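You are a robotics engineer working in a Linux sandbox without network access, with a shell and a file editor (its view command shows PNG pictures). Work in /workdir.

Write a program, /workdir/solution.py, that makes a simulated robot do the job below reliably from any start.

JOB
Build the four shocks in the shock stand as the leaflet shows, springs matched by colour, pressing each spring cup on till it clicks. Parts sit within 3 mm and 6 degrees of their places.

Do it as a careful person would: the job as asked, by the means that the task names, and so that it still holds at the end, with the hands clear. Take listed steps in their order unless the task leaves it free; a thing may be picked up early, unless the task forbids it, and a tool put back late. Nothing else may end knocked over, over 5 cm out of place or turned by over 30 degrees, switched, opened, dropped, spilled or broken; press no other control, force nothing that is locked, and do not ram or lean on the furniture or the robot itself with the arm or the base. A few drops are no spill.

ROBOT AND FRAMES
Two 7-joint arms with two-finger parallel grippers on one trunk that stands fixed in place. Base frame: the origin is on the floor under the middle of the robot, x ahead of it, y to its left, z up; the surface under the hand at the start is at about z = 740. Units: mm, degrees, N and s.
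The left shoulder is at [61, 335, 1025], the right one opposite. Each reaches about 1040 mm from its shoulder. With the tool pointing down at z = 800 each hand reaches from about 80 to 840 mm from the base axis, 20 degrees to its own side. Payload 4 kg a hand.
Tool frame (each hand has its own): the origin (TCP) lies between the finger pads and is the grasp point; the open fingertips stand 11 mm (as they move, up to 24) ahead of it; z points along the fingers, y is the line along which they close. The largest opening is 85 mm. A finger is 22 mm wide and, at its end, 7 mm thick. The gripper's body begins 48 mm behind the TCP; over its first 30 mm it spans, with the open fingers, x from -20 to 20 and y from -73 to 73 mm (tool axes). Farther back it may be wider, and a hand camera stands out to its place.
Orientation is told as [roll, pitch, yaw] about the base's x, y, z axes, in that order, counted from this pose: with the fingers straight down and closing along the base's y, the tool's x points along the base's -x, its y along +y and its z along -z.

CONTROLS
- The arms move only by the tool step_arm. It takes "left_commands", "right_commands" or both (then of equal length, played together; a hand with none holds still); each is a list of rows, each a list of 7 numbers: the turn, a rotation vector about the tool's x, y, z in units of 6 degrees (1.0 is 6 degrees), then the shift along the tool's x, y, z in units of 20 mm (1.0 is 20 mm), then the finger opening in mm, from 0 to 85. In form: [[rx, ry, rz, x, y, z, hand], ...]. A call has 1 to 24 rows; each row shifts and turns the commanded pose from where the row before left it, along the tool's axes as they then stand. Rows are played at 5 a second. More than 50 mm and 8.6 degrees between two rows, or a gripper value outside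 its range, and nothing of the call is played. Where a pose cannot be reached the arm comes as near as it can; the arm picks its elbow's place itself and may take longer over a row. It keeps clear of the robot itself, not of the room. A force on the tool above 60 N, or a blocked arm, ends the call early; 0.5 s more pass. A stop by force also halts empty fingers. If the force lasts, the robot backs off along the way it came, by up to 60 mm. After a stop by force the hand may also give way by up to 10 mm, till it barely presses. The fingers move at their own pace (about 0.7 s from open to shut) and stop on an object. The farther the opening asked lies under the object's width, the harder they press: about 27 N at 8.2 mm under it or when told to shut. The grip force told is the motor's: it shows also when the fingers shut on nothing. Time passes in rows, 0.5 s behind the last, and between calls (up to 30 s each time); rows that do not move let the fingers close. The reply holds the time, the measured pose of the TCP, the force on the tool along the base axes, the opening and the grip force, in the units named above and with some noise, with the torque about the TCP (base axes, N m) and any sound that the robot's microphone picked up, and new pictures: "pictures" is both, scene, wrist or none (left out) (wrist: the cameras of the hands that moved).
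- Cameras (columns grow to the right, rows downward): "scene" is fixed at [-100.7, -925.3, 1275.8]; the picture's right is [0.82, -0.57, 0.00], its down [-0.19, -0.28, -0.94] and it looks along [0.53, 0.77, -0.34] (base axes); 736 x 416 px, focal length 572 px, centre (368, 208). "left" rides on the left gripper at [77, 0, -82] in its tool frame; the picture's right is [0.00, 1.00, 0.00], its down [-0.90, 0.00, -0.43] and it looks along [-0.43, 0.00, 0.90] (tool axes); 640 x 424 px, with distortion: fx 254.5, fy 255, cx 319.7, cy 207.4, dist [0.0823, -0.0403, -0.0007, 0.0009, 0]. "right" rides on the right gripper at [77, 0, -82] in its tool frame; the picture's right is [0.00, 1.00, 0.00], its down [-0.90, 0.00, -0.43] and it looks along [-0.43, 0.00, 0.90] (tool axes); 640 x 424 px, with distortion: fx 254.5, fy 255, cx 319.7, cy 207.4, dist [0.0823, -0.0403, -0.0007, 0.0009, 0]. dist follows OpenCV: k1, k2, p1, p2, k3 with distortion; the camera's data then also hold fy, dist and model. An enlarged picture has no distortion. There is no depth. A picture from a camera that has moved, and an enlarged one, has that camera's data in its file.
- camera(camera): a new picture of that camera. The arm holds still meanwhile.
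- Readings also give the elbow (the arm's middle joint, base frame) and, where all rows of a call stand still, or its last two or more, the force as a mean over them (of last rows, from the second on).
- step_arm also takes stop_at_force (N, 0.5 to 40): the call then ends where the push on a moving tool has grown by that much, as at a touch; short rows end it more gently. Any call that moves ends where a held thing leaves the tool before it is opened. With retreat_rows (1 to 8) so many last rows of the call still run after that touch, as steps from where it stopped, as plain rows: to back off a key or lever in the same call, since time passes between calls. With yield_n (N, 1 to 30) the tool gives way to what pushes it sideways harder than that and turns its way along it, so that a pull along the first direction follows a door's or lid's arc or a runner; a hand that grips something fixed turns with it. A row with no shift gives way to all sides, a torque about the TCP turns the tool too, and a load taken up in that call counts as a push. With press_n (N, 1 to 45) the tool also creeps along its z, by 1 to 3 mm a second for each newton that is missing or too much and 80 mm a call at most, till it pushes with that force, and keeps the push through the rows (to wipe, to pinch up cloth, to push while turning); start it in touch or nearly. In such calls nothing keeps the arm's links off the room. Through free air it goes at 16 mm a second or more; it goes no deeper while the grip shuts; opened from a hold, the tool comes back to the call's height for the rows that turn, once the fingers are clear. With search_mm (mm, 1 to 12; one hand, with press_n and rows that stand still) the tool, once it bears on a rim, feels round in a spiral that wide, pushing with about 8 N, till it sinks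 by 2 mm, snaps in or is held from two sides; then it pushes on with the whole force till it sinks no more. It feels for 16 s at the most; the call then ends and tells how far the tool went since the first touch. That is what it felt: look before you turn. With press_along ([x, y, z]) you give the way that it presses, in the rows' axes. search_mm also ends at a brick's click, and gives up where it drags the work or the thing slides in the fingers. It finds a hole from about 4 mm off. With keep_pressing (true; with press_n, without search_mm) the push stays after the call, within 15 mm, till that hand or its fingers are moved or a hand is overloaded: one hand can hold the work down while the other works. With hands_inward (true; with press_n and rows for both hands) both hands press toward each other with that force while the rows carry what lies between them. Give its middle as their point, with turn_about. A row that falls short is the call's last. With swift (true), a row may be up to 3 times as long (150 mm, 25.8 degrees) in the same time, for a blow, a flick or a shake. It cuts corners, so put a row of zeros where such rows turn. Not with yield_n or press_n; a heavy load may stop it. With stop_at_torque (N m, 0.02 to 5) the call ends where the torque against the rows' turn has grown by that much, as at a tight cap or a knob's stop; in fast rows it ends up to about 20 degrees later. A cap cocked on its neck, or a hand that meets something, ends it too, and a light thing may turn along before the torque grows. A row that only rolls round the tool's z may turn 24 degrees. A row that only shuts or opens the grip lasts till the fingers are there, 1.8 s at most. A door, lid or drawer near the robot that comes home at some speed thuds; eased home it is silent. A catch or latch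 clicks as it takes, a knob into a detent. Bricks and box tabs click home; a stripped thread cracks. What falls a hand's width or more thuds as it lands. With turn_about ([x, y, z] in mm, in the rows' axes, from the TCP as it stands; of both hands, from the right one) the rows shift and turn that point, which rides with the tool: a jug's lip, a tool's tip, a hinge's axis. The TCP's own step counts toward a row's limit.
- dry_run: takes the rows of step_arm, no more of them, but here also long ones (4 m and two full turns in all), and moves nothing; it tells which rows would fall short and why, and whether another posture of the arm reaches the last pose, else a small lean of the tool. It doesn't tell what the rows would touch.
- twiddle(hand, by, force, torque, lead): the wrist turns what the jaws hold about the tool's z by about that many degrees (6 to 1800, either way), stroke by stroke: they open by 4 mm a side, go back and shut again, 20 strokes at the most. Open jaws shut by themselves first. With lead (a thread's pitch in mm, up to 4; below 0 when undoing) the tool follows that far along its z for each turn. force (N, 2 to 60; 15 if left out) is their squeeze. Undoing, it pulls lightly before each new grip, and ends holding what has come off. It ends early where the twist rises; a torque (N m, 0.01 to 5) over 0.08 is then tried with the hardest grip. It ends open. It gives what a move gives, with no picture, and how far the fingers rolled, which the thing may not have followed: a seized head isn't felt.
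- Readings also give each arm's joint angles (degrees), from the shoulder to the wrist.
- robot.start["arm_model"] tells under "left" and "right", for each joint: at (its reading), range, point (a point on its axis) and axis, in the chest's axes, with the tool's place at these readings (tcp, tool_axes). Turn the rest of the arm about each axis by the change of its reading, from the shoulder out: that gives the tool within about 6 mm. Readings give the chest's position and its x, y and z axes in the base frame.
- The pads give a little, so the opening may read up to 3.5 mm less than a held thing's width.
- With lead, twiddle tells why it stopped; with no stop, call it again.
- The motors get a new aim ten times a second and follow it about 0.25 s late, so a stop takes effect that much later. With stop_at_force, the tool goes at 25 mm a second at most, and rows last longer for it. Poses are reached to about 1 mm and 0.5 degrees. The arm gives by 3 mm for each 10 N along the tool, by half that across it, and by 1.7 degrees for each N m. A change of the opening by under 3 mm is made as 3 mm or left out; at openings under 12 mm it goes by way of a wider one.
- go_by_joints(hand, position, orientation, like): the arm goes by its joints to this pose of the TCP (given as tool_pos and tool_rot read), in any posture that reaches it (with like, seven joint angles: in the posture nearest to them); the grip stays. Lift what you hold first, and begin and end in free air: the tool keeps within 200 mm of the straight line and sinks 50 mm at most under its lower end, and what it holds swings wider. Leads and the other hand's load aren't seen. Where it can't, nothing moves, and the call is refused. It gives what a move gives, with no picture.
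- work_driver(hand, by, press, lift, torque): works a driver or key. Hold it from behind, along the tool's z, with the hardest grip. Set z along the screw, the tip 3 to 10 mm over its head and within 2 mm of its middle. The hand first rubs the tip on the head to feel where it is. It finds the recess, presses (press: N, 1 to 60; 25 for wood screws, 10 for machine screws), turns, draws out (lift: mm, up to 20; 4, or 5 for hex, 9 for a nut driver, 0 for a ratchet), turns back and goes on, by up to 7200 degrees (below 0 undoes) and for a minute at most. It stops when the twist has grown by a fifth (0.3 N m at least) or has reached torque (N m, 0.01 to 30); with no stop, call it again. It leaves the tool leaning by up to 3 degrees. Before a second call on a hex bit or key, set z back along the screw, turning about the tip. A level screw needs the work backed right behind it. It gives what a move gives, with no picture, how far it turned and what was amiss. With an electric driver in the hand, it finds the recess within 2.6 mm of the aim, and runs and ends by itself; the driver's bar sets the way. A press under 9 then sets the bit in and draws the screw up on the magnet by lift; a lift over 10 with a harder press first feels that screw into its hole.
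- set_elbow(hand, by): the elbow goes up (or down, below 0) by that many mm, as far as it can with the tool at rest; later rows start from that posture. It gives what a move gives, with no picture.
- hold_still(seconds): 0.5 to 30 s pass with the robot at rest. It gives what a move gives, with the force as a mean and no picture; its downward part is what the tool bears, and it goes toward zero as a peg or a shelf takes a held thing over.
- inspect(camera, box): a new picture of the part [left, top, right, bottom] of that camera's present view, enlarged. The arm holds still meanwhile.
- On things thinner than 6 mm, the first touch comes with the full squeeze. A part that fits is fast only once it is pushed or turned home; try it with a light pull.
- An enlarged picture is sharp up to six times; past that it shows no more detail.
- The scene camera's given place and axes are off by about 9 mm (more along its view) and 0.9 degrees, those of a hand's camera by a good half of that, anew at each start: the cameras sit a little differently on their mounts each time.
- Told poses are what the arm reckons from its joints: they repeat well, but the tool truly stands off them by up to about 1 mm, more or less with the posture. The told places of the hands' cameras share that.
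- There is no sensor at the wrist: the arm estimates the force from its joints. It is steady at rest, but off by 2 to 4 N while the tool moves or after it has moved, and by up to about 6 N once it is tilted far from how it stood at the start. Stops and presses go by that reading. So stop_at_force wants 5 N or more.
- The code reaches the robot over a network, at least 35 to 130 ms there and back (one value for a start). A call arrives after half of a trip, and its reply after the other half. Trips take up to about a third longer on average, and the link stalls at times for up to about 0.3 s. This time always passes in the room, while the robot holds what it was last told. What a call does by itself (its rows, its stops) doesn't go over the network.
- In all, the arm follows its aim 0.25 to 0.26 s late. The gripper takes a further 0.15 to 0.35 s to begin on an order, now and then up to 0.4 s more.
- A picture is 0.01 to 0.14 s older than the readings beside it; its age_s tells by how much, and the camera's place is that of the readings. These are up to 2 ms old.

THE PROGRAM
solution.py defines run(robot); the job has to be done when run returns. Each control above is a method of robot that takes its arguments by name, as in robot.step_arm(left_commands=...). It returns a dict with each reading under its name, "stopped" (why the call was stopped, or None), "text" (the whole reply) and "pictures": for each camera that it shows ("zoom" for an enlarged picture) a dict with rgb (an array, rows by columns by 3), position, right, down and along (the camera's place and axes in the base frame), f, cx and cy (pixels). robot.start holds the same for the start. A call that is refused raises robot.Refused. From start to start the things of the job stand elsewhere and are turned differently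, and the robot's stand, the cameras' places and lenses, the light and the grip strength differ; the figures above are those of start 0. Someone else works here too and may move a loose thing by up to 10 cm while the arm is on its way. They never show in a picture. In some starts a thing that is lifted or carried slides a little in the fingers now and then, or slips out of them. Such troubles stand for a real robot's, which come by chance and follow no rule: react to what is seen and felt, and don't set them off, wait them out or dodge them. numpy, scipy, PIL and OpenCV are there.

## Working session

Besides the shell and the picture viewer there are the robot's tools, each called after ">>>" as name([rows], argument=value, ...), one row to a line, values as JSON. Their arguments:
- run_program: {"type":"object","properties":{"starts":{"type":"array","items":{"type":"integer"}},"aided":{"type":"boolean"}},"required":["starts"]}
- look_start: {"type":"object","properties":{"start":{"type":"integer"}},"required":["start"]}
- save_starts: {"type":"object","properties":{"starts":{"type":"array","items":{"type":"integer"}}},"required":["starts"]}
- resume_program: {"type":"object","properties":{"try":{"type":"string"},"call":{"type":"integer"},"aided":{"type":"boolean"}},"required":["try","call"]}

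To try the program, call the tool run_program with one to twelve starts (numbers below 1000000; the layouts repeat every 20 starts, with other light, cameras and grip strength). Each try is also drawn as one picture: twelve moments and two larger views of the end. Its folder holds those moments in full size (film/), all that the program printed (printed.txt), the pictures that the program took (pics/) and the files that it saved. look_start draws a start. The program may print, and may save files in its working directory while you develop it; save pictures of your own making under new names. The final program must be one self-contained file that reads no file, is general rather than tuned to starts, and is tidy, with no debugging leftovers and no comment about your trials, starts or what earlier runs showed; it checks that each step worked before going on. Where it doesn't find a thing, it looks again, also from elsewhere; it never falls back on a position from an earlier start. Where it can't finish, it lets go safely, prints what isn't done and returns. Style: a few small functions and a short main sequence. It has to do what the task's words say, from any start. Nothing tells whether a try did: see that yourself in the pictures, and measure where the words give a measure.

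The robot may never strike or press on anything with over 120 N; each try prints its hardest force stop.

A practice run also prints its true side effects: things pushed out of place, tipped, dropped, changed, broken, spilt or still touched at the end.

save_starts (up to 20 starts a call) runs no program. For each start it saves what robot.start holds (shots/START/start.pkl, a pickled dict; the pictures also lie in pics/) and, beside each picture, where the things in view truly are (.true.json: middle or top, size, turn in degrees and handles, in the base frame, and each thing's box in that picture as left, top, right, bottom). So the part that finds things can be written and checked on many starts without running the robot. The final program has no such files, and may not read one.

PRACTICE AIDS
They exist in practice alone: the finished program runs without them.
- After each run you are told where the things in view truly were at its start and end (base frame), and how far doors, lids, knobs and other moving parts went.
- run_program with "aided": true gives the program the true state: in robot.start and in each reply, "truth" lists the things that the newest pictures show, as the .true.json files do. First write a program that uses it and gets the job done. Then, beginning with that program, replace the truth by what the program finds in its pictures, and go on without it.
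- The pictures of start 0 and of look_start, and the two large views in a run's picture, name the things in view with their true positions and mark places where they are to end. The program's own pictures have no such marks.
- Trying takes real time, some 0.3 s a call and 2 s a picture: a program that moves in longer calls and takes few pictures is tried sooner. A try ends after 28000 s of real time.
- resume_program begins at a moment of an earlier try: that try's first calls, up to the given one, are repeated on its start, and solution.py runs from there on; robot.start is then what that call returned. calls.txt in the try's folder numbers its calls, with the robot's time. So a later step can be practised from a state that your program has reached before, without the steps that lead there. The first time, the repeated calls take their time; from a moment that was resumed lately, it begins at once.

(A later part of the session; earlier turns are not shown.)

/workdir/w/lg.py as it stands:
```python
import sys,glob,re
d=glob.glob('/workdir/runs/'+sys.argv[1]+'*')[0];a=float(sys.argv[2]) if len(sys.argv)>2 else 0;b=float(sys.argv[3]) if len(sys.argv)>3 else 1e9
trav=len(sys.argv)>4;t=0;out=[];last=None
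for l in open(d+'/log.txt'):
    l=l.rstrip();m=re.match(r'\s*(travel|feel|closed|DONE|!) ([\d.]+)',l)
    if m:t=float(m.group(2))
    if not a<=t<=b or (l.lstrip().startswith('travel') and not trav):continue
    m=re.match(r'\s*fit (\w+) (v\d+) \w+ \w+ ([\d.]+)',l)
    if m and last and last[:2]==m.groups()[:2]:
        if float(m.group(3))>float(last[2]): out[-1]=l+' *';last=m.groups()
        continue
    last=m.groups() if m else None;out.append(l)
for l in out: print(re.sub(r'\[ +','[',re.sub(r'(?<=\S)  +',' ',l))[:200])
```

```bash
cd /workdir; cat w/p4.py
```

```text
# ---------------------------------------------------------------- finding things

class Bench:
    """The arms, and what is known of the things on the table."""

    def __init__(self, robot):
        self.arms = self.left, self.right = Arm(robot, "left"), Arm(robot, "right")
        self.busy = self.left
        self.stand = None
        self.built = []     # the parts in the stand, in its axes
        self.loose = []     # the parts seen lying about
        self.blocked = []   # place and closing line of grips that failed

    def other(self, arm):
        return self.right if arm is self.left else self.left

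    def use(self, arm):
        """Gives the table over to this arm."""
        self.other(arm).park()
        arm.rise()
        self.busy = arm
        return arm

    def in_base(self, part):
        return part.carried(self.stand.pos, self.stand.rot)

    def fixtures(self):
        """The stand and what is built in it."""
        return [self.stand] + [self.in_base(part) for part in self.built]


def survey(arm, centre, radius):
    """Two views from side by side of a patch of the table."""
    rot, height = hand_down(90 * arm.sign), max(250, 2.3 * radius)
    patch = corners(np.array([[centre, (1.4 * radius, radius, 0)]]))[0]
    views = []
    for ahead in (40, -70) if arm.pos[0] > centre[0] else (-70, 40):
        pos = centre + ahead * X + (height - 91) * UP - (77 - 0.14 * height) * rot[:, 0]
        arm.travel(arm.above(pos, rot, arm.held), rot)
        views.append(arm.look(patch))
    return views


def stations(around):
    """Places from which to search the table, the nearest first."""
    offsets = (0, 0), (0, 1), (0, -1), (-0.6, 0.5), (-0.6, -0.5), (0, 1.8), (0, -1.8), (0.5, 0.5), (0.5, -0.5)
    return [np.array([480 + 260 * x, around + 260 * y, TABLE + 15]) for x, y in offsets]


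def stand_in(view, centre, others=()):
    """The stand as one view shows it, or None."""
    likely = guesses("stand", "both", [view], centre, 160)[:2]
    found = [fit(guess, [view], others, UNCALIBRATED, reach=6) for guess in likely]
    return max((stand for stand in found if stand.score > FOUND + 0.1), key=lambda stand: stand.score, default=None)


def search_stand(bench, arm):
    """Surveys the table till two views show the stand."""
    for centre in stations(bench.stand.pos[1] if bench.stand else 20):
        views = survey(arm, centre, 160)
        stands = [stand_in(view, centre, [arm.holding()] if arm.held else []) for view in views]
        if all(stands):
            bench.stand = fit_mount(stands, views)[1]
            return views
    raise Trouble("the stand was not found")


def calibrate(bench, arm):
    """Finds how the camera sits on the hand, from far and near views of the stand with the hand turned."""
    for _ in range(3):
        views = search_stand(bench, bench.use(arm))
        stands, centre = [bench.stand] * len(views), bench.stand.middle
        for winding, height in ((60, 110), (130, 190), (200, 110), (270, 140)):
            rot = hand_down(bearing(centre - arm.shoulder) + arm.sign * winding)
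            arm.travel(arm.drawn_in(centre + height * UP - 25 * rot[:, 0], rot), rot)
            view = arm.look(bench.stand.cloud(), 20)
            if stand := stand_in(view, centre):
                stands, views = stands + [stand], views + [view]
        arm.mount, bench.stand = fit_mount(stands, views)
        if len(views) > 4 and all(fit(bench.stand, [view], (), FLAT, reach=2).score > FOUND for view in views):
            return
    raise Trouble(f"the {arm.side} camera could not be calibrated")


def is_possible(bench, part, askew):
    """Whether a loose part could be there: lying clear of the seats, or askew at the stand but not in what is built."""
    places, count = [bench.in_base(seat) for seat in seats()], len(bench.built)
    off = [np.linalg.norm((place.pos - part.middle)[:2]) for place in places]
    if askew and min(off) < 80:
        on_its_way = off[count] < 22 and part.middle[2] > places[count].middle[2] - 4
        return on_its_way or not any(map(part.overlaps, places[:count]))
    return min(off) > 22 and -5 < part.cloud()[:, 2].min() - TABLE < 18


def parts_in(bench, views, centre, radius, sort, askew):
    """The loose parts of a sort in a patch. Behind the stand, the leaflet's print may pass for one."""
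    patch = 1.4 * radius, radius + 30
    likely = [guess for guess in guesses(*sort, views, centre, 1.2 * radius, askew)
              if (abs(guess.middle - centre)[:2] < patch).all() and is_possible(bench, guess, askew)]
    for guess in likely[:12 if askew else 8]:
        part = at_rest((fit_cup if guess.kind == "cup" else fit)(guess, views, bench.fixtures()))
        enough = 0.65 if part.middle[0] > bench.stand.pos[0] + 150 else 0.35
        if part.score > enough and is_possible(bench, part, askew):
            yield part


def scan(bench, centre, radius, wanted):
    """Surveys a patch and renews what is known of its loose parts. At the stand, the wanted one may hang askew."""
    at_stand = np.linalg.norm((centre - bench.stand.pos)[:2]) < 130
    radius = max(radius, 130 * at_stand)
    views = survey(bench.use(bench.left if centre[1] > bench.stand.pos[1] else bench.right), centre, radius)
    if at_stand and fit(bench.stand, views, bench.fixtures()[1:], FLAT, reach=2).score < 0.3:
        search_stand(bench, bench.busy)
        raise Trouble("the stand has moved")
    searches = {(seat.sort, askew) for seat in seats()[len(bench.built):]
                for askew in (False, at_stand and seat.sort == wanted)}
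    found = [part for search in sorted(searches) for part in parts_in(bench, views, centre, radius, *search)]
    found = distinct(found, Thing.overlaps, lambda part: part.score + 0.25 * (part.sort == wanted))
    bench.loose = found + [old for old in bench.loose if np.linalg.norm((old.middle - centre)[:2]) > 0.8 * radius
                           and not any(new.overlaps(old) and new.score > old.score - 0.1 for new in found)]
    return found, views


def find(bench, sort):
    """A loose part of this sort, with two near views of it."""
    def of_sort(parts):
        return sorted((part for part in parts if part.sort == sort), key=lambda part: -part.score)

    unsearched = stations(bench.stand.pos[1]) + stations(bench.stand.pos[1] - 60)
    for _ in range(40):
        if hints := of_sort(bench.loose):
            centre = np.r_[hints[0].middle[:2], TABLE + 15]
            found, views = scan(bench, centre, 85, sort)
            for part in of_sort(found):
                if np.linalg.norm((part.middle - centre)[:2]) < 50:
                    failures = sum(np.linalg.norm(place - part.middle) < 40 for place, _ in bench.blocked)
                    if part.score > FOUND + 0.1 * failures * (len(unsearched) > 9):
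                        return part, views
                    bench.loose.remove(part)
        elif unsearched:
            scan(bench, unsearched.pop(0), 160, sort)
    raise Failure(f"no {sort[1]} {sort[0]} was found")


# ---------------------------------------------------------------- choosing grips

def grip(part, frame, lean, width, tips):
    """The part in tool axes when held by a hand with these axes in the part's, leaned about its closing line."""
    corner = 11 * abs(np.sin(np.radians(lean))) if lean in LEANS else 0
    tips = np.r_[tips[:2], tips[2] % part.length] - corner * frame[:, 2]
    rot = frame @ turn(Y * lean)
    return replace(part, pos=fingertip(width) * UP - tips @ rot, rot=rot.T), width


def hand_pose(part, held):
    """Where the hand is when the part, held in this way, is at its place."""
    rot = part.rot @ held.rot.T
    return part.pos - rot @ held.pos, rot


def awkwardness(arm, pos, rot, opening, obstacles):
    """Grows with a hand's lean, the wrist's winding and the nearness of obstacles; endless where out of reach."""
    if not arm.reaches(pos, rot):
        return np.inf
    boxes = arm.boxes(opening)
    outside = abs(((obstacles - pos) @ rot)[:, None] - boxes[:, 0]) - boxes[:, 1]
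    room = (np.linalg.norm(outside.clip(0), axis=2) + outside.max(2).clip(None, 0)).min()
    return (max(0, 12 - room) ** 2 / 8 + ((arm.winding(pos, rot) - 150) / 100) ** 2 + (angle(rot[:, 2], -UP) / 20) ** 2
            + max(0, 330 - arm.stretch(pos, rot)) / 10)


def overhang(arm, pos, rot, opening, back):
    """Grows as the hand nears the table, or a leaflet that might stand, leaning away, right behind x = back."""
    x, _, z = (np.vstack(corners(arm.boxes(opening))) @ rot.T + pos).T
    return max(0, (x - back - (z - TABLE) / 2).max() + 5) / 2 + 5 * max(0, TABLE - z.min())


def best_placing(bench, arm, held, seat, avoid=(0, 0, 0)):
    """The seat turned to suit the hand best, with its cost. A shock's eye faces across the row, as in the leaflet."""
    beside = [part for part in bench.built if part.pos[0] != seat.pos[0]]
    obstacles = np.vstack([thing.cloud() for thing in [bench.stand, *map(bench.in_base, beside)]])
    options = []
    for spin in range(0, 360, 10):
        pos, rot = hand_pose(bench.in_base(seat.spun(spin)), held)
        cost = awkwardness(arm, pos, rot, TOP_GRIP[seat.kind][0] + 14, obstacles)
        cost += overhang(arm, pos, rot, 40, obstacles[:, 0].max() + 25)
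        cost += 10 * abs(seat.spun(spin).rot[0, 0]) * (seat.kind == "shock") + 10 * abs(rot[:, 1] @ avoid)
        if arm.reaches(pos + (HOVER - bench.in_base(seat).pos[2]) * UP, rot):
            options.append((cost, seat.spun(spin)))
    return min(options, key=lambda option: option[0], default=(np.inf, None))


def top_grips(bench, arm, part, seat, spins):
    """Grips from the part's top with which the arm can put it in its seat, as (cost, held, width)."""
    on_side = part.kind == "cup" and 60 < angle(part.axis, UP) < 120
    for lean in (*LEANS, -45, 45) if on_side else LEANS:
        grips = [grip(part, turn(UP * spin) @ HAND_DOWN, lean, *TOP_GRIP[part.kind]) for spin in spins]
        cost = abs(lean) / 3 + best_placing(bench, arm, grips[0][0], seat)[0]
        if cost < np.inf:
            yield from ((cost, held, width) for held, width in grips)


def passing_grips(part):
    """Grips that leave a part's top free, as (cost, held, width): on a cup from below, else from the side."""
    frames = [(0, FROM_SIDE), (15, FROM_SIDE @ turn(UP * 180))]
    if part.kind == "cup":
        frames = [(0, turn(UP * spin)) for spin in range(0, 360, 10)]
    for (rank, hold), (cost, frame), lean in product(enumerate(PASSING_GRIPS[part.kind]), frames, LEANS):
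        yield cost + 4 * rank + abs(lean) / 6, *grip(part, frame, lean, *hold)


def picks(bench, arm, part, seat):
    """The ways in which an arm can pick up a part, as (cost, arm, part, held, width)."""
    others = [thing for thing in bench.loose if thing.score > FOUND + 0.1 and not thing.overlaps(part)]
    near = [thing for thing in others + bench.fixtures()[1:] if np.linalg.norm(thing.middle - part.middle) < 200]
    obstacles = np.vstack([thing.cloud() for thing in near + [bench.stand]])
    on_board = part.cloud()[:, 2].min() > TABLE + 3
    back = max(bench.stand.pos[0], *(thing.cloud()[:, 0].max() + 60 * on_board for thing in near + [part]))
    top_is_up = angle(part.axis, UP) < (120 if part.kind == "cup" else 50)
    grips = top_grips(bench, arm, part, seat, range(0, 360, 10)) if top_is_up else passing_grips(part)
    for cost, held, width in grips:
        pos, rot = hand_pose(part, held)
        if angle(rot[:, 2], -UP) < 55 and arm.reaches(pos, rot) and arm.reaches(pos + 50 * UP, rot):
            failures = sum(np.linalg.norm(at - pos) < 14 and abs(line @ rot[:, 1]) > 0.8 for at, line in bench.blocked)
            cost += awkwardness(arm, pos, rot, width + 14, obstacles) + overhang(arm, pos, rot, width + 14, back)
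            cost += 40 * abs(rot[2, 1]) + arm.stretch(pos, rot) / 100 + 20 * failures
            yield cost, arm, part, held, width


def best_pick(bench, part, views, seat):
    """The arm, the part (a spring may count from either end), the grip and its width."""
    def with_clutter(option):
        cost, _, end, held, width = option
        pos, rot = hand_pose(end, held)
        sides = np.outer((-1, 1), width / 2 + np.arange(4, 19, 3)).flat
        under_fingers = np.array(list(product(range(-12, 13, 3), sides, (12, 19)))) @ rot.T + pos
        return cost + 15 * clutter(views, end, under_fingers) * (end.kind == "cup")

    ends = [part]
    if part.kind == "spring":
        ends.append(at_rest(part.nudged(np.r_[0, 0, 0, 180 * part.rot[:, 1]], part.middle)))
    options = [option for arm, end in product(bench.arms, ends) for option in picks(bench, arm, end, seat)]
    if not options:
        raise Trouble(f"a {part.kind} is out of reach")
    return min(sorted(options, key=lambda option: option[0])[:40], key=with_clutter)[1:]


def best_handover(bench, giver, seat):
    """Where the part is held out, and the other arm's grip on its top with the grip's width."""
    taker, options = bench.other(giver), []
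    grips = list(top_grips(bench, taker, giver.held, seat, range(0, 360, 180 if seat.kind == "shock" else 30)))
    lattice = np.array(list(product(np.linspace(-1, 1, 5), repeat=3)))
    hand = np.vstack([middle + half * lattice for middle, half in giver.boxes(giver.width + 14)])
    for tilt, spin in product([90], range(0, 360, 30)) if seat.kind == "cup" else product((35, 45, 55, 65), [0]):
        rot = turn(UP * 90 * taker.sign) @ turn(Y * tilt) @ turn(UP * spin)
        part = replace(giver.held, pos=MEETING - giver.held.length / 2 * rot[:, 2], rot=rot)
        pos, rot = hand_pose(part, giver.held)
        own = awkwardness(giver, pos, rot, giver.width, bench.stand.cloud())
        for cost, held, width in grips:
            cost += own + awkwardness(taker, *hand_pose(part, held), width + 24, hand @ rot.T + pos)
            options.append((cost, part, held, width))
    cost, *choice = min(options, key=lambda option: option[0], default=(np.inf,))
    if cost == np.inf:
        raise Trouble("the part cannot be handed over")
    return choice


# ---------------------------------------------------------------- handling parts

def close_on(arm, part, width):
    """Shuts the fingers on the part, which they centre between them."""
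    arm.set_fingers(0)
    if abs(arm.width - width) > 2.5:
        arm.set_fingers(width + 14)
        raise Trouble(f"the fingers did not close on the {part.kind}")
    held = part.relative(arm.pos, arm.rot)
    held = held.nudged(np.r_[0, 0, 0, swing(held.axis, held.axis * [1, 0, 1])], 15 * UP)
    arm.held, arm.clicked = replace(held, pos=held.pos * [1, 0, 1]), False


def pick(bench, arm, part, held, width):
    """Takes a part from above, after a last look at it from close by."""
    pos, rot = hand_pose(part, held)
    bench.loose = [thing for thing in bench.loose if not thing.overlaps(part)]
    bench.blocked.append((pos, rot[:, 1]))
    bench.use(arm).opening = width + 14
    arm.travel(arm.above(pos, rot), rot)
    if arm.feel_to(pos + 50 * UP, step=5)[0] > 6:
        raise Trouble(f"the hand met something over the {part.kind}")
    seen = fit(part, [arm.look(part.cloud(), 10)], bench.loose + bench.fixtures(), RESTING)
    if seen.score < FOUND:
        raise Trouble(f"the {part.kind} is no longer where it was")
    pos, rot = hand_pose(seen.nudged(np.r_[0, 0, 0, swing(seen.axis, at_rest(seen).axis)], seen.middle), held)
    arm.feel_to(pos + 35 * UP, rot)
    short, reply = arm.feel_to(pos)
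    if short > 4:
        raise Trouble(f"the fingers met something beside the {part.kind}")
    arm.line(pos + (short + 2) * UP if reply["stopped"] else pos, rot)
    close_on(arm, seen, width)
    bench.blocked.pop()
    arm.rise()


def measure_held(bench, arm):
    """Looks how the part sits in the fingers, where it may have slid or turned."""
    part, pads = arm.holding(), arm.pos + 15 * arm.rot[:, 2]
    view = arm.look(part.cloud(), 12)
    best = first = fit(part, [view], bench.fixtures(), HELD, pads)
    for slide, twist in product((0, 5, -5, 10, 15), (0, 8, -8, 16, -16)):
        seen = fit(part.nudged(np.r_[-slide * UP, twist * arm.rot[:, 1]], pads), [view], bench.fixtures(), HELD, pads)
        if seen.score > max(best.score, first.score + 0.08):
            best = seen
    if best.score < 0.4:
        raise Trouble(f"the {part.kind} is not seen in the fingers")
    arm.held = best.relative(arm.pos, arm.rot)


def hand_over(bench, giver, seat):
    """Holds a part that was lying out to the other hand, which takes it by its top."""
    taker = bench.other(giver)
    part, held, width = best_handover(bench, giver, seat)
    giver.travel(*hand_pose(part, giver.held))
    if seat.kind != "cup":      # the fingers hide too much of a cup held from below
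        measure_held(bench, giver)
    part = giver.holding()
    pos, rot = hand_pose(part, held)
    taker.opening = width + 24
    try:
        taker.travel(pos + 70 * part.axis, rot)
        taker.line(pos + 30 * part.axis, rot)
        if taker.feel_to(pos)[0] > 4:
            raise Trouble(f"the second hand did not get to the {part.kind}")
        taker.line(pos, rot)
        close_on(taker, part, width)
    except Trouble:
        taker.line(pos + 70 * part.axis)
        raise
    giver.let_go()
    giver.line(giver.pos - 70 * unit(giver.rot[:, 2] + part.axis), step=15)
    return bench.use(taker)


def renew_stand(bench, arm):
    """Measures the stand from where the hand is, and searches for it if it is not there."""
    others = bench.fixtures()[1:] + ([arm.holding()] if arm.held else [])
    seen = fit(bench.stand, [arm.look(bench.stand.cloud(), 10)], others, FLAT, reach=3)
    if seen.score > FOUND + 0.1:
        bench.stand = seen
    else:
        arm.rise()
        search_stand(bench, arm)


def line_up(bench, arm, seat):
    """Holds the part upright over its seat, measuring both anew. Returns the hand's place for the seat."""
    for again in range(5):
        goal = bench.in_base(seat)
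        pos, rot = hand_pose(goal, arm.held)
        hover = pos + (HOVER - goal.pos[2]) * UP
        if again and np.linalg.norm(hover - arm.pos) < 6 and angle(rot[:, 2], arm.rot[:, 2]) < 4:
            arm.line(hover, rot)
            return pos
        arm.travel(hover, rot)
        renew_stand(bench, arm)
        measure_held(bench, arm)
    raise Trouble(f"the {seat.kind} did not come to rest over its seat")


def put(bench, arm, seat):
    """Lowers the held part into its seat, feeling round where it catches, and lets go."""
    cost, seat = best_placing(bench, arm, arm.held, seat)
    if cost == np.inf:
        raise Trouble("the seat is out of reach")
    pos = line_up(bench, arm, seat)
    if seat.kind == "shock":
        if arm.feel_to(pos + 36 * UP, step=5)[0] > 8:
            raise Trouble("the way to the socket is not free")
        renew_stand(bench, arm)
        pos = hand_pose(bench.in_base(seat), arm.held)[0]
    for aim in [pos] + [pos + 2 * turn(UP * way) @ X for way in (0, 180, 60, 240, 120, 300)]:
        if np.linalg.norm((aim - arm.pos)[:2]) > 10:
            raise Trouble("the stand has moved")
        arm.line(np.r_[aim[:2], arm.pos[2] + 5 * (aim is not pos)])
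        if arm.feel_to(aim - 2 * UP * (seat.kind == "shock"), step=3)[0] < 6:
            return arm.let_go()
    raise Trouble(f"the {seat.kind} caught on the way to its seat")


def press_home(bench, arm, seat, depth):
    """Presses on a cup with the fingertips on both sides of the rod end; the arm gives by the depth."""
    top, rot = bench.in_base(seat).at(seat.length), hand_down(tilt_and_yaw(arm.rot)[1])
    rot = rot if arm.reaches(top + 80 * UP, rot) else arm.rot
    pos = top - fingertip(12) * rot[:, 2] + 20 * rot[2, 0] * rot[:, 0]
    arm.opening = 36.0
    arm.travel(arm.above(pos, rot), rot)
    if arm.feel_to(pos + 8 * UP, rot)[0] > 5:
        raise Trouble("the way to the cup is not free")
    arm.set_fingers(12)
    stroke = [*np.linspace(-6, depth, 14), depth, depth, 8, 4, 0, -4]
    arm.play([(pos - sunk * UP, rot) for sunk in stroke], stop_at_force=28.0)
    arm.line(pos + 8 * UP)
    arm.set_fingers(36)
    arm.rise()


def centre_spring(bench, arm, seat):
    """Squeezes a cup and the top of its spring into line, from a new side, as the cup may be caught on the coil."""
    _, held, width = min(top_grips(bench, arm, seat, seat, [0]), key=lambda option: option[0])
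    pos, rot = hand_pose(bench.in_base(best_placing(bench, arm, held, seat, avoid=arm.rot[:, 1])[1]), held)
    arm.opening = width + 12
    arm.travel(arm.above(pos, rot), rot)
    if arm.feel_to(pos - 6 * UP)[0] < 4:
        arm.set_fingers(0)
        arm.set_fingers(width + 12)
    arm.rise()


def is_seated(bench, arm, seat):
    """Whether the hand's camera shows the part in its seat, from where it is or else from other sides."""
    if np.linalg.norm((bench.in_base(seat).pos - arm.pos)[:2]) > 50:
        return False
    arm.rise()
    for winding in None, 90, 210:
        if winding:
            rot = hand_down(bearing(bench.stand.pos - arm.shoulder) + arm.sign * winding)
            arm.travel(arm.above(bench.in_base(seat).pos, rot), rot)
            renew_stand(bench, arm)
        goal = bench.in_base(seat)
        seen = fit(goal, [arm.look(goal.cloud(), 12)], bench.fixtures(), SEATED, goal.pos, reach=3)
        if seen.score > FOUND and np.linalg.norm(seen.pos - goal.pos) < 3 and angle(seen.axis, UP) < 6:
            return True
    return False


def is_home(bench, arm, seat):
    """Whether the part is in its seat for good, which a cup is only once it has clicked."""
    for attempt in range(4):
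        if not is_seated(bench, arm, seat):
            return False
        if seat.kind == "cup" and not arm.clicked:
            if attempt:
                centre_spring(bench, arm, seat)
            press_home(bench, arm, seat, 13 + attempt)
        if seat.kind != "cup" or arm.clicked:
            return True
    return False


def lay_down(bench, arm):
    """Sets what the hand holds on a free patch of the table."""
    things = np.vstack([thing.cloud() for thing in bench.loose + bench.fixtures()])[:, :2]
    spots = product((360, 400, 440), range(-100, 301, 40))
    x, y = max(((x, arm.sign * y) for x, y in spots), key=lambda spot: np.linalg.norm(things - spot, axis=1).min())
    rot = hand_down(tilt_and_yaw(arm.rot)[1])
    bench.use(arm).travel(arm.above(np.array([x, y, TABLE]), rot, arm.held), rot)
    arm.feel_to(arm.pos + (TABLE - arm.holding().cloud()[:, 2].min()) * UP)
    bench.loose.append(arm.holding())
    arm.let_go()
    arm.rise()


# ---------------------------------------------------------------- the job

def seats():
    """Every part's place in the stand's axes, in the leaflet's order."""
    places = [("shock", colour, x, 12) for colour, x in SOCKETS]
    places += [("spring", colour, x, 43.5) for colour, x in SOCKETS]
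    places += [("cup", "dark", x, 41.2 + LENGTH["spring", colour]) for colour, x in SOCKETS]
    return [Thing(kind, colour, np.array([x, 0, height]), np.eye(3)) for kind, colour, x, height in places]


def fetch(bench, seat):
    """Returns an arm that holds a part for this seat by its top."""
    arm = next((arm for arm in bench.arms if arm.held), None)
    if not arm:
        arm, *choice = best_pick(bench, *find(bench, seat.sort), seat)
        pick(bench, arm, *choice)
    return bench.use(arm) if arm.held.axis[2] < -0.55 else hand_over(bench, bench.use(arm), seat)


def install(bench, seat):
    """Gets one part into its seat, trying again where a step fails."""
    for attempt in range(13):
        arm, last_seen = bench.busy, bench.busy.pos
        try:
            if attempt and not arm.held:
                if is_home(bench, arm, seat):
                    return
                # Where the hand lost the part is searched first or, by turns, after the other known places.
                bench.loose.append(replace(seat, pos=last_seen, score=attempt % 2))
            elif arm.held and attempt % 4 == 0:
                lay_down(bench, arm)
            put(bench, fetch(bench, seat), seat)
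        except Trouble as trouble:
            print(f"Trying again: {trouble}.")
    raise Failure(f"a {seat.kind} could not be put in")


def clear_away(bench, arm):
    """Lets go of whatever the hand still holds and takes it away from the work."""
    try:
        if arm.held:
            lay_down(bench, arm)
        arm.park()
    except Trouble as trouble:
        print(f"The {arm.side} arm is not cleared away: {trouble}.")


def run(robot):
    bench = Bench(robot)
    try:
        for arm, station in (bench.left, 1), (bench.right, 2):
            arm.park()
            calibrate(bench, arm)
            scan(bench, stations(bench.stand.pos[1])[station], 160, None)
        for seat in seats():
            install(bench, seat)
            bench.built.append(seat)
    except Failure as failure:
        missing = ", ".join(f"{seat.colour} {seat.kind}" for seat in seats()[len(bench.built):])
        print(f"Not done, as {failure}. Still to be put in: {missing}.")
    for arm in bench.arms:
        clear_away(bench, arm)
```

```bash
cd /workdir; ls runs/025_start223 runs/025_start223/film; ls runs | tail -30; python3 w/lg.py 025_start222 880 1500 | head -150
```

```text
runs/025_start223:
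calls.txt
film
film.png
fits.pkl
log.txt
pics
printed.txt
solution.py
views.pkl

runs/025_start223/film:
00_0s.png
01_24s.png
02_55s.png
03_75s.png
04_116s.png
05_148s.png
06_193s.png
07_248s.png
08_334s.png
09_392s.png
10_500s.png
11_645s.png
016_start202
016_start203
016_start204
016_start205
016_start206
016_start207
016_start208
016_start209
016_start210
016_start211
017_start204
018_start204
019_start204
020_start204
021_start201
022_start211
023_start211
024_start201
025_start212
025_start213
025_start214
025_start215
025_start216
025_start217
025_start218
025_start219
025_start220
025_start221
025_start222
025_start223
  closed 880.8 right 24.8 F 1.4 grip 27.2
    fit renew_stand v93 stand both 0.88 at [492.4 53.8 757. ] ax [0 0 100] moved [-0.3 0.4 0. ] 0.0
    fit measure_held v94 cup dark 0.83 at [506.1 117.4 907.1] ax [0 2 100] moved [-0. -0.4 3.9] 6.9 *
    feel 895.5 right goal [505.5 118.3 861.5] off [0.1 1.1 0.6] F 3.2
    fit is_seated v95 cup dark 0.84 at [505.4 117.9 842.4] ax [0 -1 100] moved [-0. -0.3 0.6] 0.6
    feel 903.7 right goal [505.5 118.3 880.8] off [0. -0.5 0.1] F 1.6
     ! 909.6 right [505.8 118.2 875.3] F 1.4 w 12.0 snap
DONE 913.8 cup -66.0
  scan [489.6 -146.4 755. ] 85 v96 cpu 1.3
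      cup dark 0.98 at [489.7 -146.2 751.8] ax [0 0 100]
      cup dark 0.95 at [489.8 -192.3 751.7] ax [0 0 100]
      cup dark 0.88 at [490. -238.3 751.9] ax [0 0 100]
  pick right cup dark 0.98 at [489.7 -146.2 751.8] ax [0 0 100] heldax [0. 0. -100.] yaw -55 cpu 0.6
    feel 928.8 right goal [489.7 -146.2 820.8] off [0.7 -1. 0.2] F 2.7
    fit pick v98 cup dark 0.94 at [489.6 -146.6 751.7] ax [0 0 100] moved [-0.1 -0.4 -0.1] 0.1
    feel 931.2 right goal [489.6 -146.6 805.7] off [-0.6 0.1 -0.3] F 2.0
    feel 933.6 right goal [489.6 -146.6 770.7] off [-0.1 0.4 0.1] F 2.4
  closed 935.9 right 24.8 F 1.7 grip 26.9
     ! 940.3 right [493.6 -27. 921.9] F 1.0 w 0.0 stopped in row 4 (right hand): the held thing left the tool; the commanded pose is now the measured one thud
Trying again: the part left the fingers.
  scan [493.6 -27. 755. ] 85 v99 cpu 35.5
      cup dark 0.94 at [491.6 -68. 748.3] ax [0 49 87]
  pick left cup dark 0.94 at [491.6 -68. 748.3] ax [0 49 87] heldax [-41. 0. -91.] yaw 117 cpu 0.7
    feel 985.5 left goal [496.5 -64.9 821.1] off [0.9 0.8 -0.6] F 2.3
    fit pick v101 cup dark 0.84 at [491.5 -67.5 748.1] ax [-1 51 86] moved [-0.1 0.5 -0.1] 1.7
    feel 988.0 left goal [496.3 -63.7 805.9] off [0. -0.2 -0.1] F 3.2
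     ! 989.6 left [496.7 -64.8 797.8] F 1.1 w 39.6 stopped in row 6 (left hand): the force on the tool changed by as much as was asked; the commanded pose now lies on the row's line, as far along as t
    feel 989.6 left goal [496.3 -63.7 770.9] off [0.4 -1.1 26.9] F 1.1
Trying again: the fingers met something beside the cup.
  scan [489.8 -192.3 755. ] 85 v102 cpu 0.8
      cup dark 0.96 at [490. -238.4 751.6] ax [0 0 100]
      cup dark 0.96 at [489.8 -192.4 751.7] ax [0 0 100]
  pick right cup dark 0.96 at [490. -238.4 751.6] ax [0 0 100] heldax [0. 0. -100.] yaw -110 cpu 0.5
    feel 1008.0 right goal [490. -238.4 820.6] off [0.1 0.6 -0. ] F 2.6
    fit pick v104 cup dark 0.87 at [489.5 -238.5 751.6] ax [0 0 100] moved [-0.5 -0.1 0. ] 0.3
    feel 1010.5 right goal [489.5 -238.5 805.7] off [0.2 -0.3 -0.1] F 1.4
    feel 1012.8 right goal [489.5 -238.5 770.7] off [-0.1 -0.6 -0.7] F 1.8
  closed 1014.9 right 25.9 F 0.3 grip 27.9
    fit renew_stand v105 stand both 0.87 at [492.4 53.3 757. ] ax [0 0 100] moved [0.1 -0.5 0. ] 0.0
    fit measure_held v106 cup dark 0.84 at [495. 74.3 907.6] ax [0 -1 100] moved [-0.5 -1.3 -0.2] 7.6 *
    feel 1029.7 right goal [496.8 75.6 861.5] off [0.8 -0.1 0.3] F 3.6
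    fit is_seated v107 cup dark 0.87 at [497.5 74.5 841.8] ax [2 -1 100] moved [0.8 -0.2 0. ] 1.2
    feel 1038.1 right goal [496.7 74.7 880.7] off [-0.8 -0.2 -0.3] F 2.3
     ! 1044.2 right [496.2 74.4 876. ] F 0.7 w 12.0 snap
DONE 1048.5 cup -22.0
  scan [489.8 -192.4 755. ] 85 v108 cpu 0.5
      cup dark 0.96 at [489.7 -192.4 752.2] ax [0 0 100]
  pick right cup dark 0.96 at [489.7 -192.4 752.2] ax [0 0 100] heldax [0. 0. -100.] yaw 178 cpu 0.5
    feel 1062.3 right goal [489.7 -192.4 821.2] off [-0.2 0.6 -0.4] F 2.5
    fit pick v110 cup dark 0.96 at [489. -192.1 751.9] ax [0 0 100] moved [-0.7 0.3 -0.3] 0.1
    feel 1064.8 right goal [489. -192.1 805.9] off [-0.6 -0.1 -0.3] F 2.1
    feel 1067.2 right goal [489. -192.1 770.9] off [0.8 -0.1 -0.2] F 2.6
  closed 1069.2 right 25.9 F 3.4 grip 27.8
    fit renew_stand v111 stand both 0.91 at [492.5 53.4 757. ] ax [0 0 100] moved [0.1 0.1 0. ] 0.0
    fit measure_held v112 cup dark 0.83 at [488.9 29.7 908.2] ax [0 -1 100] moved [-0.7 -1.9 3.6] 15.3 *
    feel 1084.4 right goal [488.3 31.8 879.5] off [-0.5 -1. 0.2] F 5.8
    fit is_seated v113 cup dark 0.95 at [487.7 31.2 860.6] ax [-1 -2 100] moved [-0.5 -0.4 0.9] 1.1
    feel 1091.6 right goal [488.2 31.6 898.6] off [-0.2 -0. -0. ] F 2.1
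     ! 1097.5 right [488.5 31.1 893.8] F 0.2 w 12.0 snap
DONE 1101.4 cup 22.0
  scan [496.7 -64.8 755. ] 85 v114 cpu 32.1
      cup dark 0.96 at [491.2 -67.7 749.6] ax [0 50 87]
  pick left cup dark 0.96 at [491.2 -67.7 749.6] ax [0 50 87] heldax [-41. 0. -91.] yaw 81 cpu 0.7
    feel 1147.9 left goal [489.5 -65.4 823. ] off [0. -2.5 1.1] F 0.3
    fit pick v116 cup dark 0.87 at [492.4 -68.2 749.3] ax [0 52 85] moved [1.2 -0.6 -0.3] 1.5
    feel 1150.5 left goal [490.6 -65.4 807.6] off [-0.4 0.6 -1. ] F 1.9
     ! 1152.0 left [491.1 -65.7 801.9] F 1.6 w 39.6 stopped in row 5 (left hand): the force on the tool changed by as much as was asked; the commanded pose now lies on the row's line, as far along as 
    feel 1152.0 left goal [490.6 -65.4 772.6] off [0.5 -0.3 29.3] F 1.6
Trying again: the fingers met something beside the cup.
  scan [491.1 -65.7 755. ] 85 v117 cpu 30.0
      cup dark 0.96 at [491.4 -67.6 749.8] ax [0 51 86]
  pick left cup dark 0.96 at [491.4 -67.6 749.8] ax [0 51 86] heldax [-41. 0. -91.] yaw 126 cpu 0.7
    feel 1207.1 left goal [497.6 -63.2 822.1] off [-0.9 -1. -1.2] F 2.5
    fit pick v119 cup dark 0.82 at [491.8 -68.2 749.4] ax [-1 52 85] moved [0.5 -0.6 -0.4] 0.9
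    feel 1209.6 left goal [498. -63.4 806.6] off [0. 0.2 -0.1] F 1.1
     ! 1211.2 left [498.3 -63.7 796.9] F 1.8 w 39.6 stopped in row 6 (left hand): the force on the tool changed by as much as was asked; the commanded pose now lies on the row's line, as far along as 
    feel 1211.2 left goal [498. -63.4 771.6] off [0.3 -0.3 25.3] F 1.8
Trying again: the fingers met something beside the cup.
  scan [498.3 -63.7 755. ] 85 v120 cpu 31.3
      cup dark 0.94 at [491.3 -67.6 749.5] ax [0 50 87]
  pick left cup dark 0.94 at [491.3 -67.6 749.5] ax [0 50 87] heldax [-41. 0. -91.] yaw 82 cpu 0.8
    feel 1263.5 left goal [489.5 -65.3 822.9] off [0.8 -0.8 0.6] F 1.7
    fit pick v122 cup dark 0.87 at [492.4 -68. 749.3] ax [0 52 86] moved [1.2 -0.3 -0.2] 1.3
    feel 1266.2 left goal [490.7 -65.1 807.6] off [0.5 -0.3 -0.6] F 2.4
     ! 1267.7 left [491.4 -65.6 801.3] F 0.0 w 39.6 stopped in row 5 (left hand): the force on the tool changed by as much as was asked; the commanded pose now lies on the row's line, as far along as 
    feel 1267.7 left goal [490.7 -65.1 772.6] off [0.7 -0.5 28.7] F 0.0
Trying again: the fingers met something beside the cup.
  scan [491.4 -65.6 755. ] 85 v123 cpu 40.5
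      cup dark 0.96 at [491.4 -67.7 749.7] ax [0 50 87]
  pick left cup dark 0.96 at [491.4 -67.7 749.7] ax [0 50 87] heldax [-41. 0. -91.] yaw 117 cpu 0.9
    feel 1321.8 left goal [496.3 -64.4 822.4] off [-0.9 0.1 -0.2] F 1.7
    fit pick v125 cup dark 0.85 at [491.9 -68. 749.3] ax [-1 52 85] moved [0.5 -0.3 -0.4] 1.4
    feel 1325.1 left goal [496.6 -64.2 807. ] off [0.1 -0.8 -0.2] F 1.4
     ! 1326.7 left [497.2 -65.2 798. ] F 0.8 w 39.6 stopped in row 5 (left hand): the force on the tool changed by as much as was asked; the commanded pose now lies on the row's line, as far along as 
    feel 1326.7 left goal [496.6 -64.2 772. ] off [0.6 -1. 26. ] F 0.8
Trying again: the fingers met something beside the cup.
  scan [497.2 -65.2 755. ] 85 v126 cpu 33.3
      cup dark 0.95 at [491.1 -67.5 749.7] ax [0 50 87]
  scan [480. 53.5 755. ] 160 v128 cpu 66.8
      cup dark 0.86 at [491.5 -67.6 748.7] ax [2 47 88]
      cup dark 0.51 at [493.6 -53.5 778.9] ax [6 42 91]
      cup dark 0.36 at [497. -35. 814.9] ax [-14 98 -11]
  scan [491.5 -67.6 755. ] 85 v130 cpu 38.9
      cup dark 0.96 at [491.3 -67.7 749.5] ax [0 50 87]
  scan [480. 313.5 755. ] 160 v132 cpu 26.8
  scan [480. -206.5 755. ] 160 v134 cpu 23.6
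      cup dark 0.91 at [491.3 -67. 750.4] ax [5 42 90]
```

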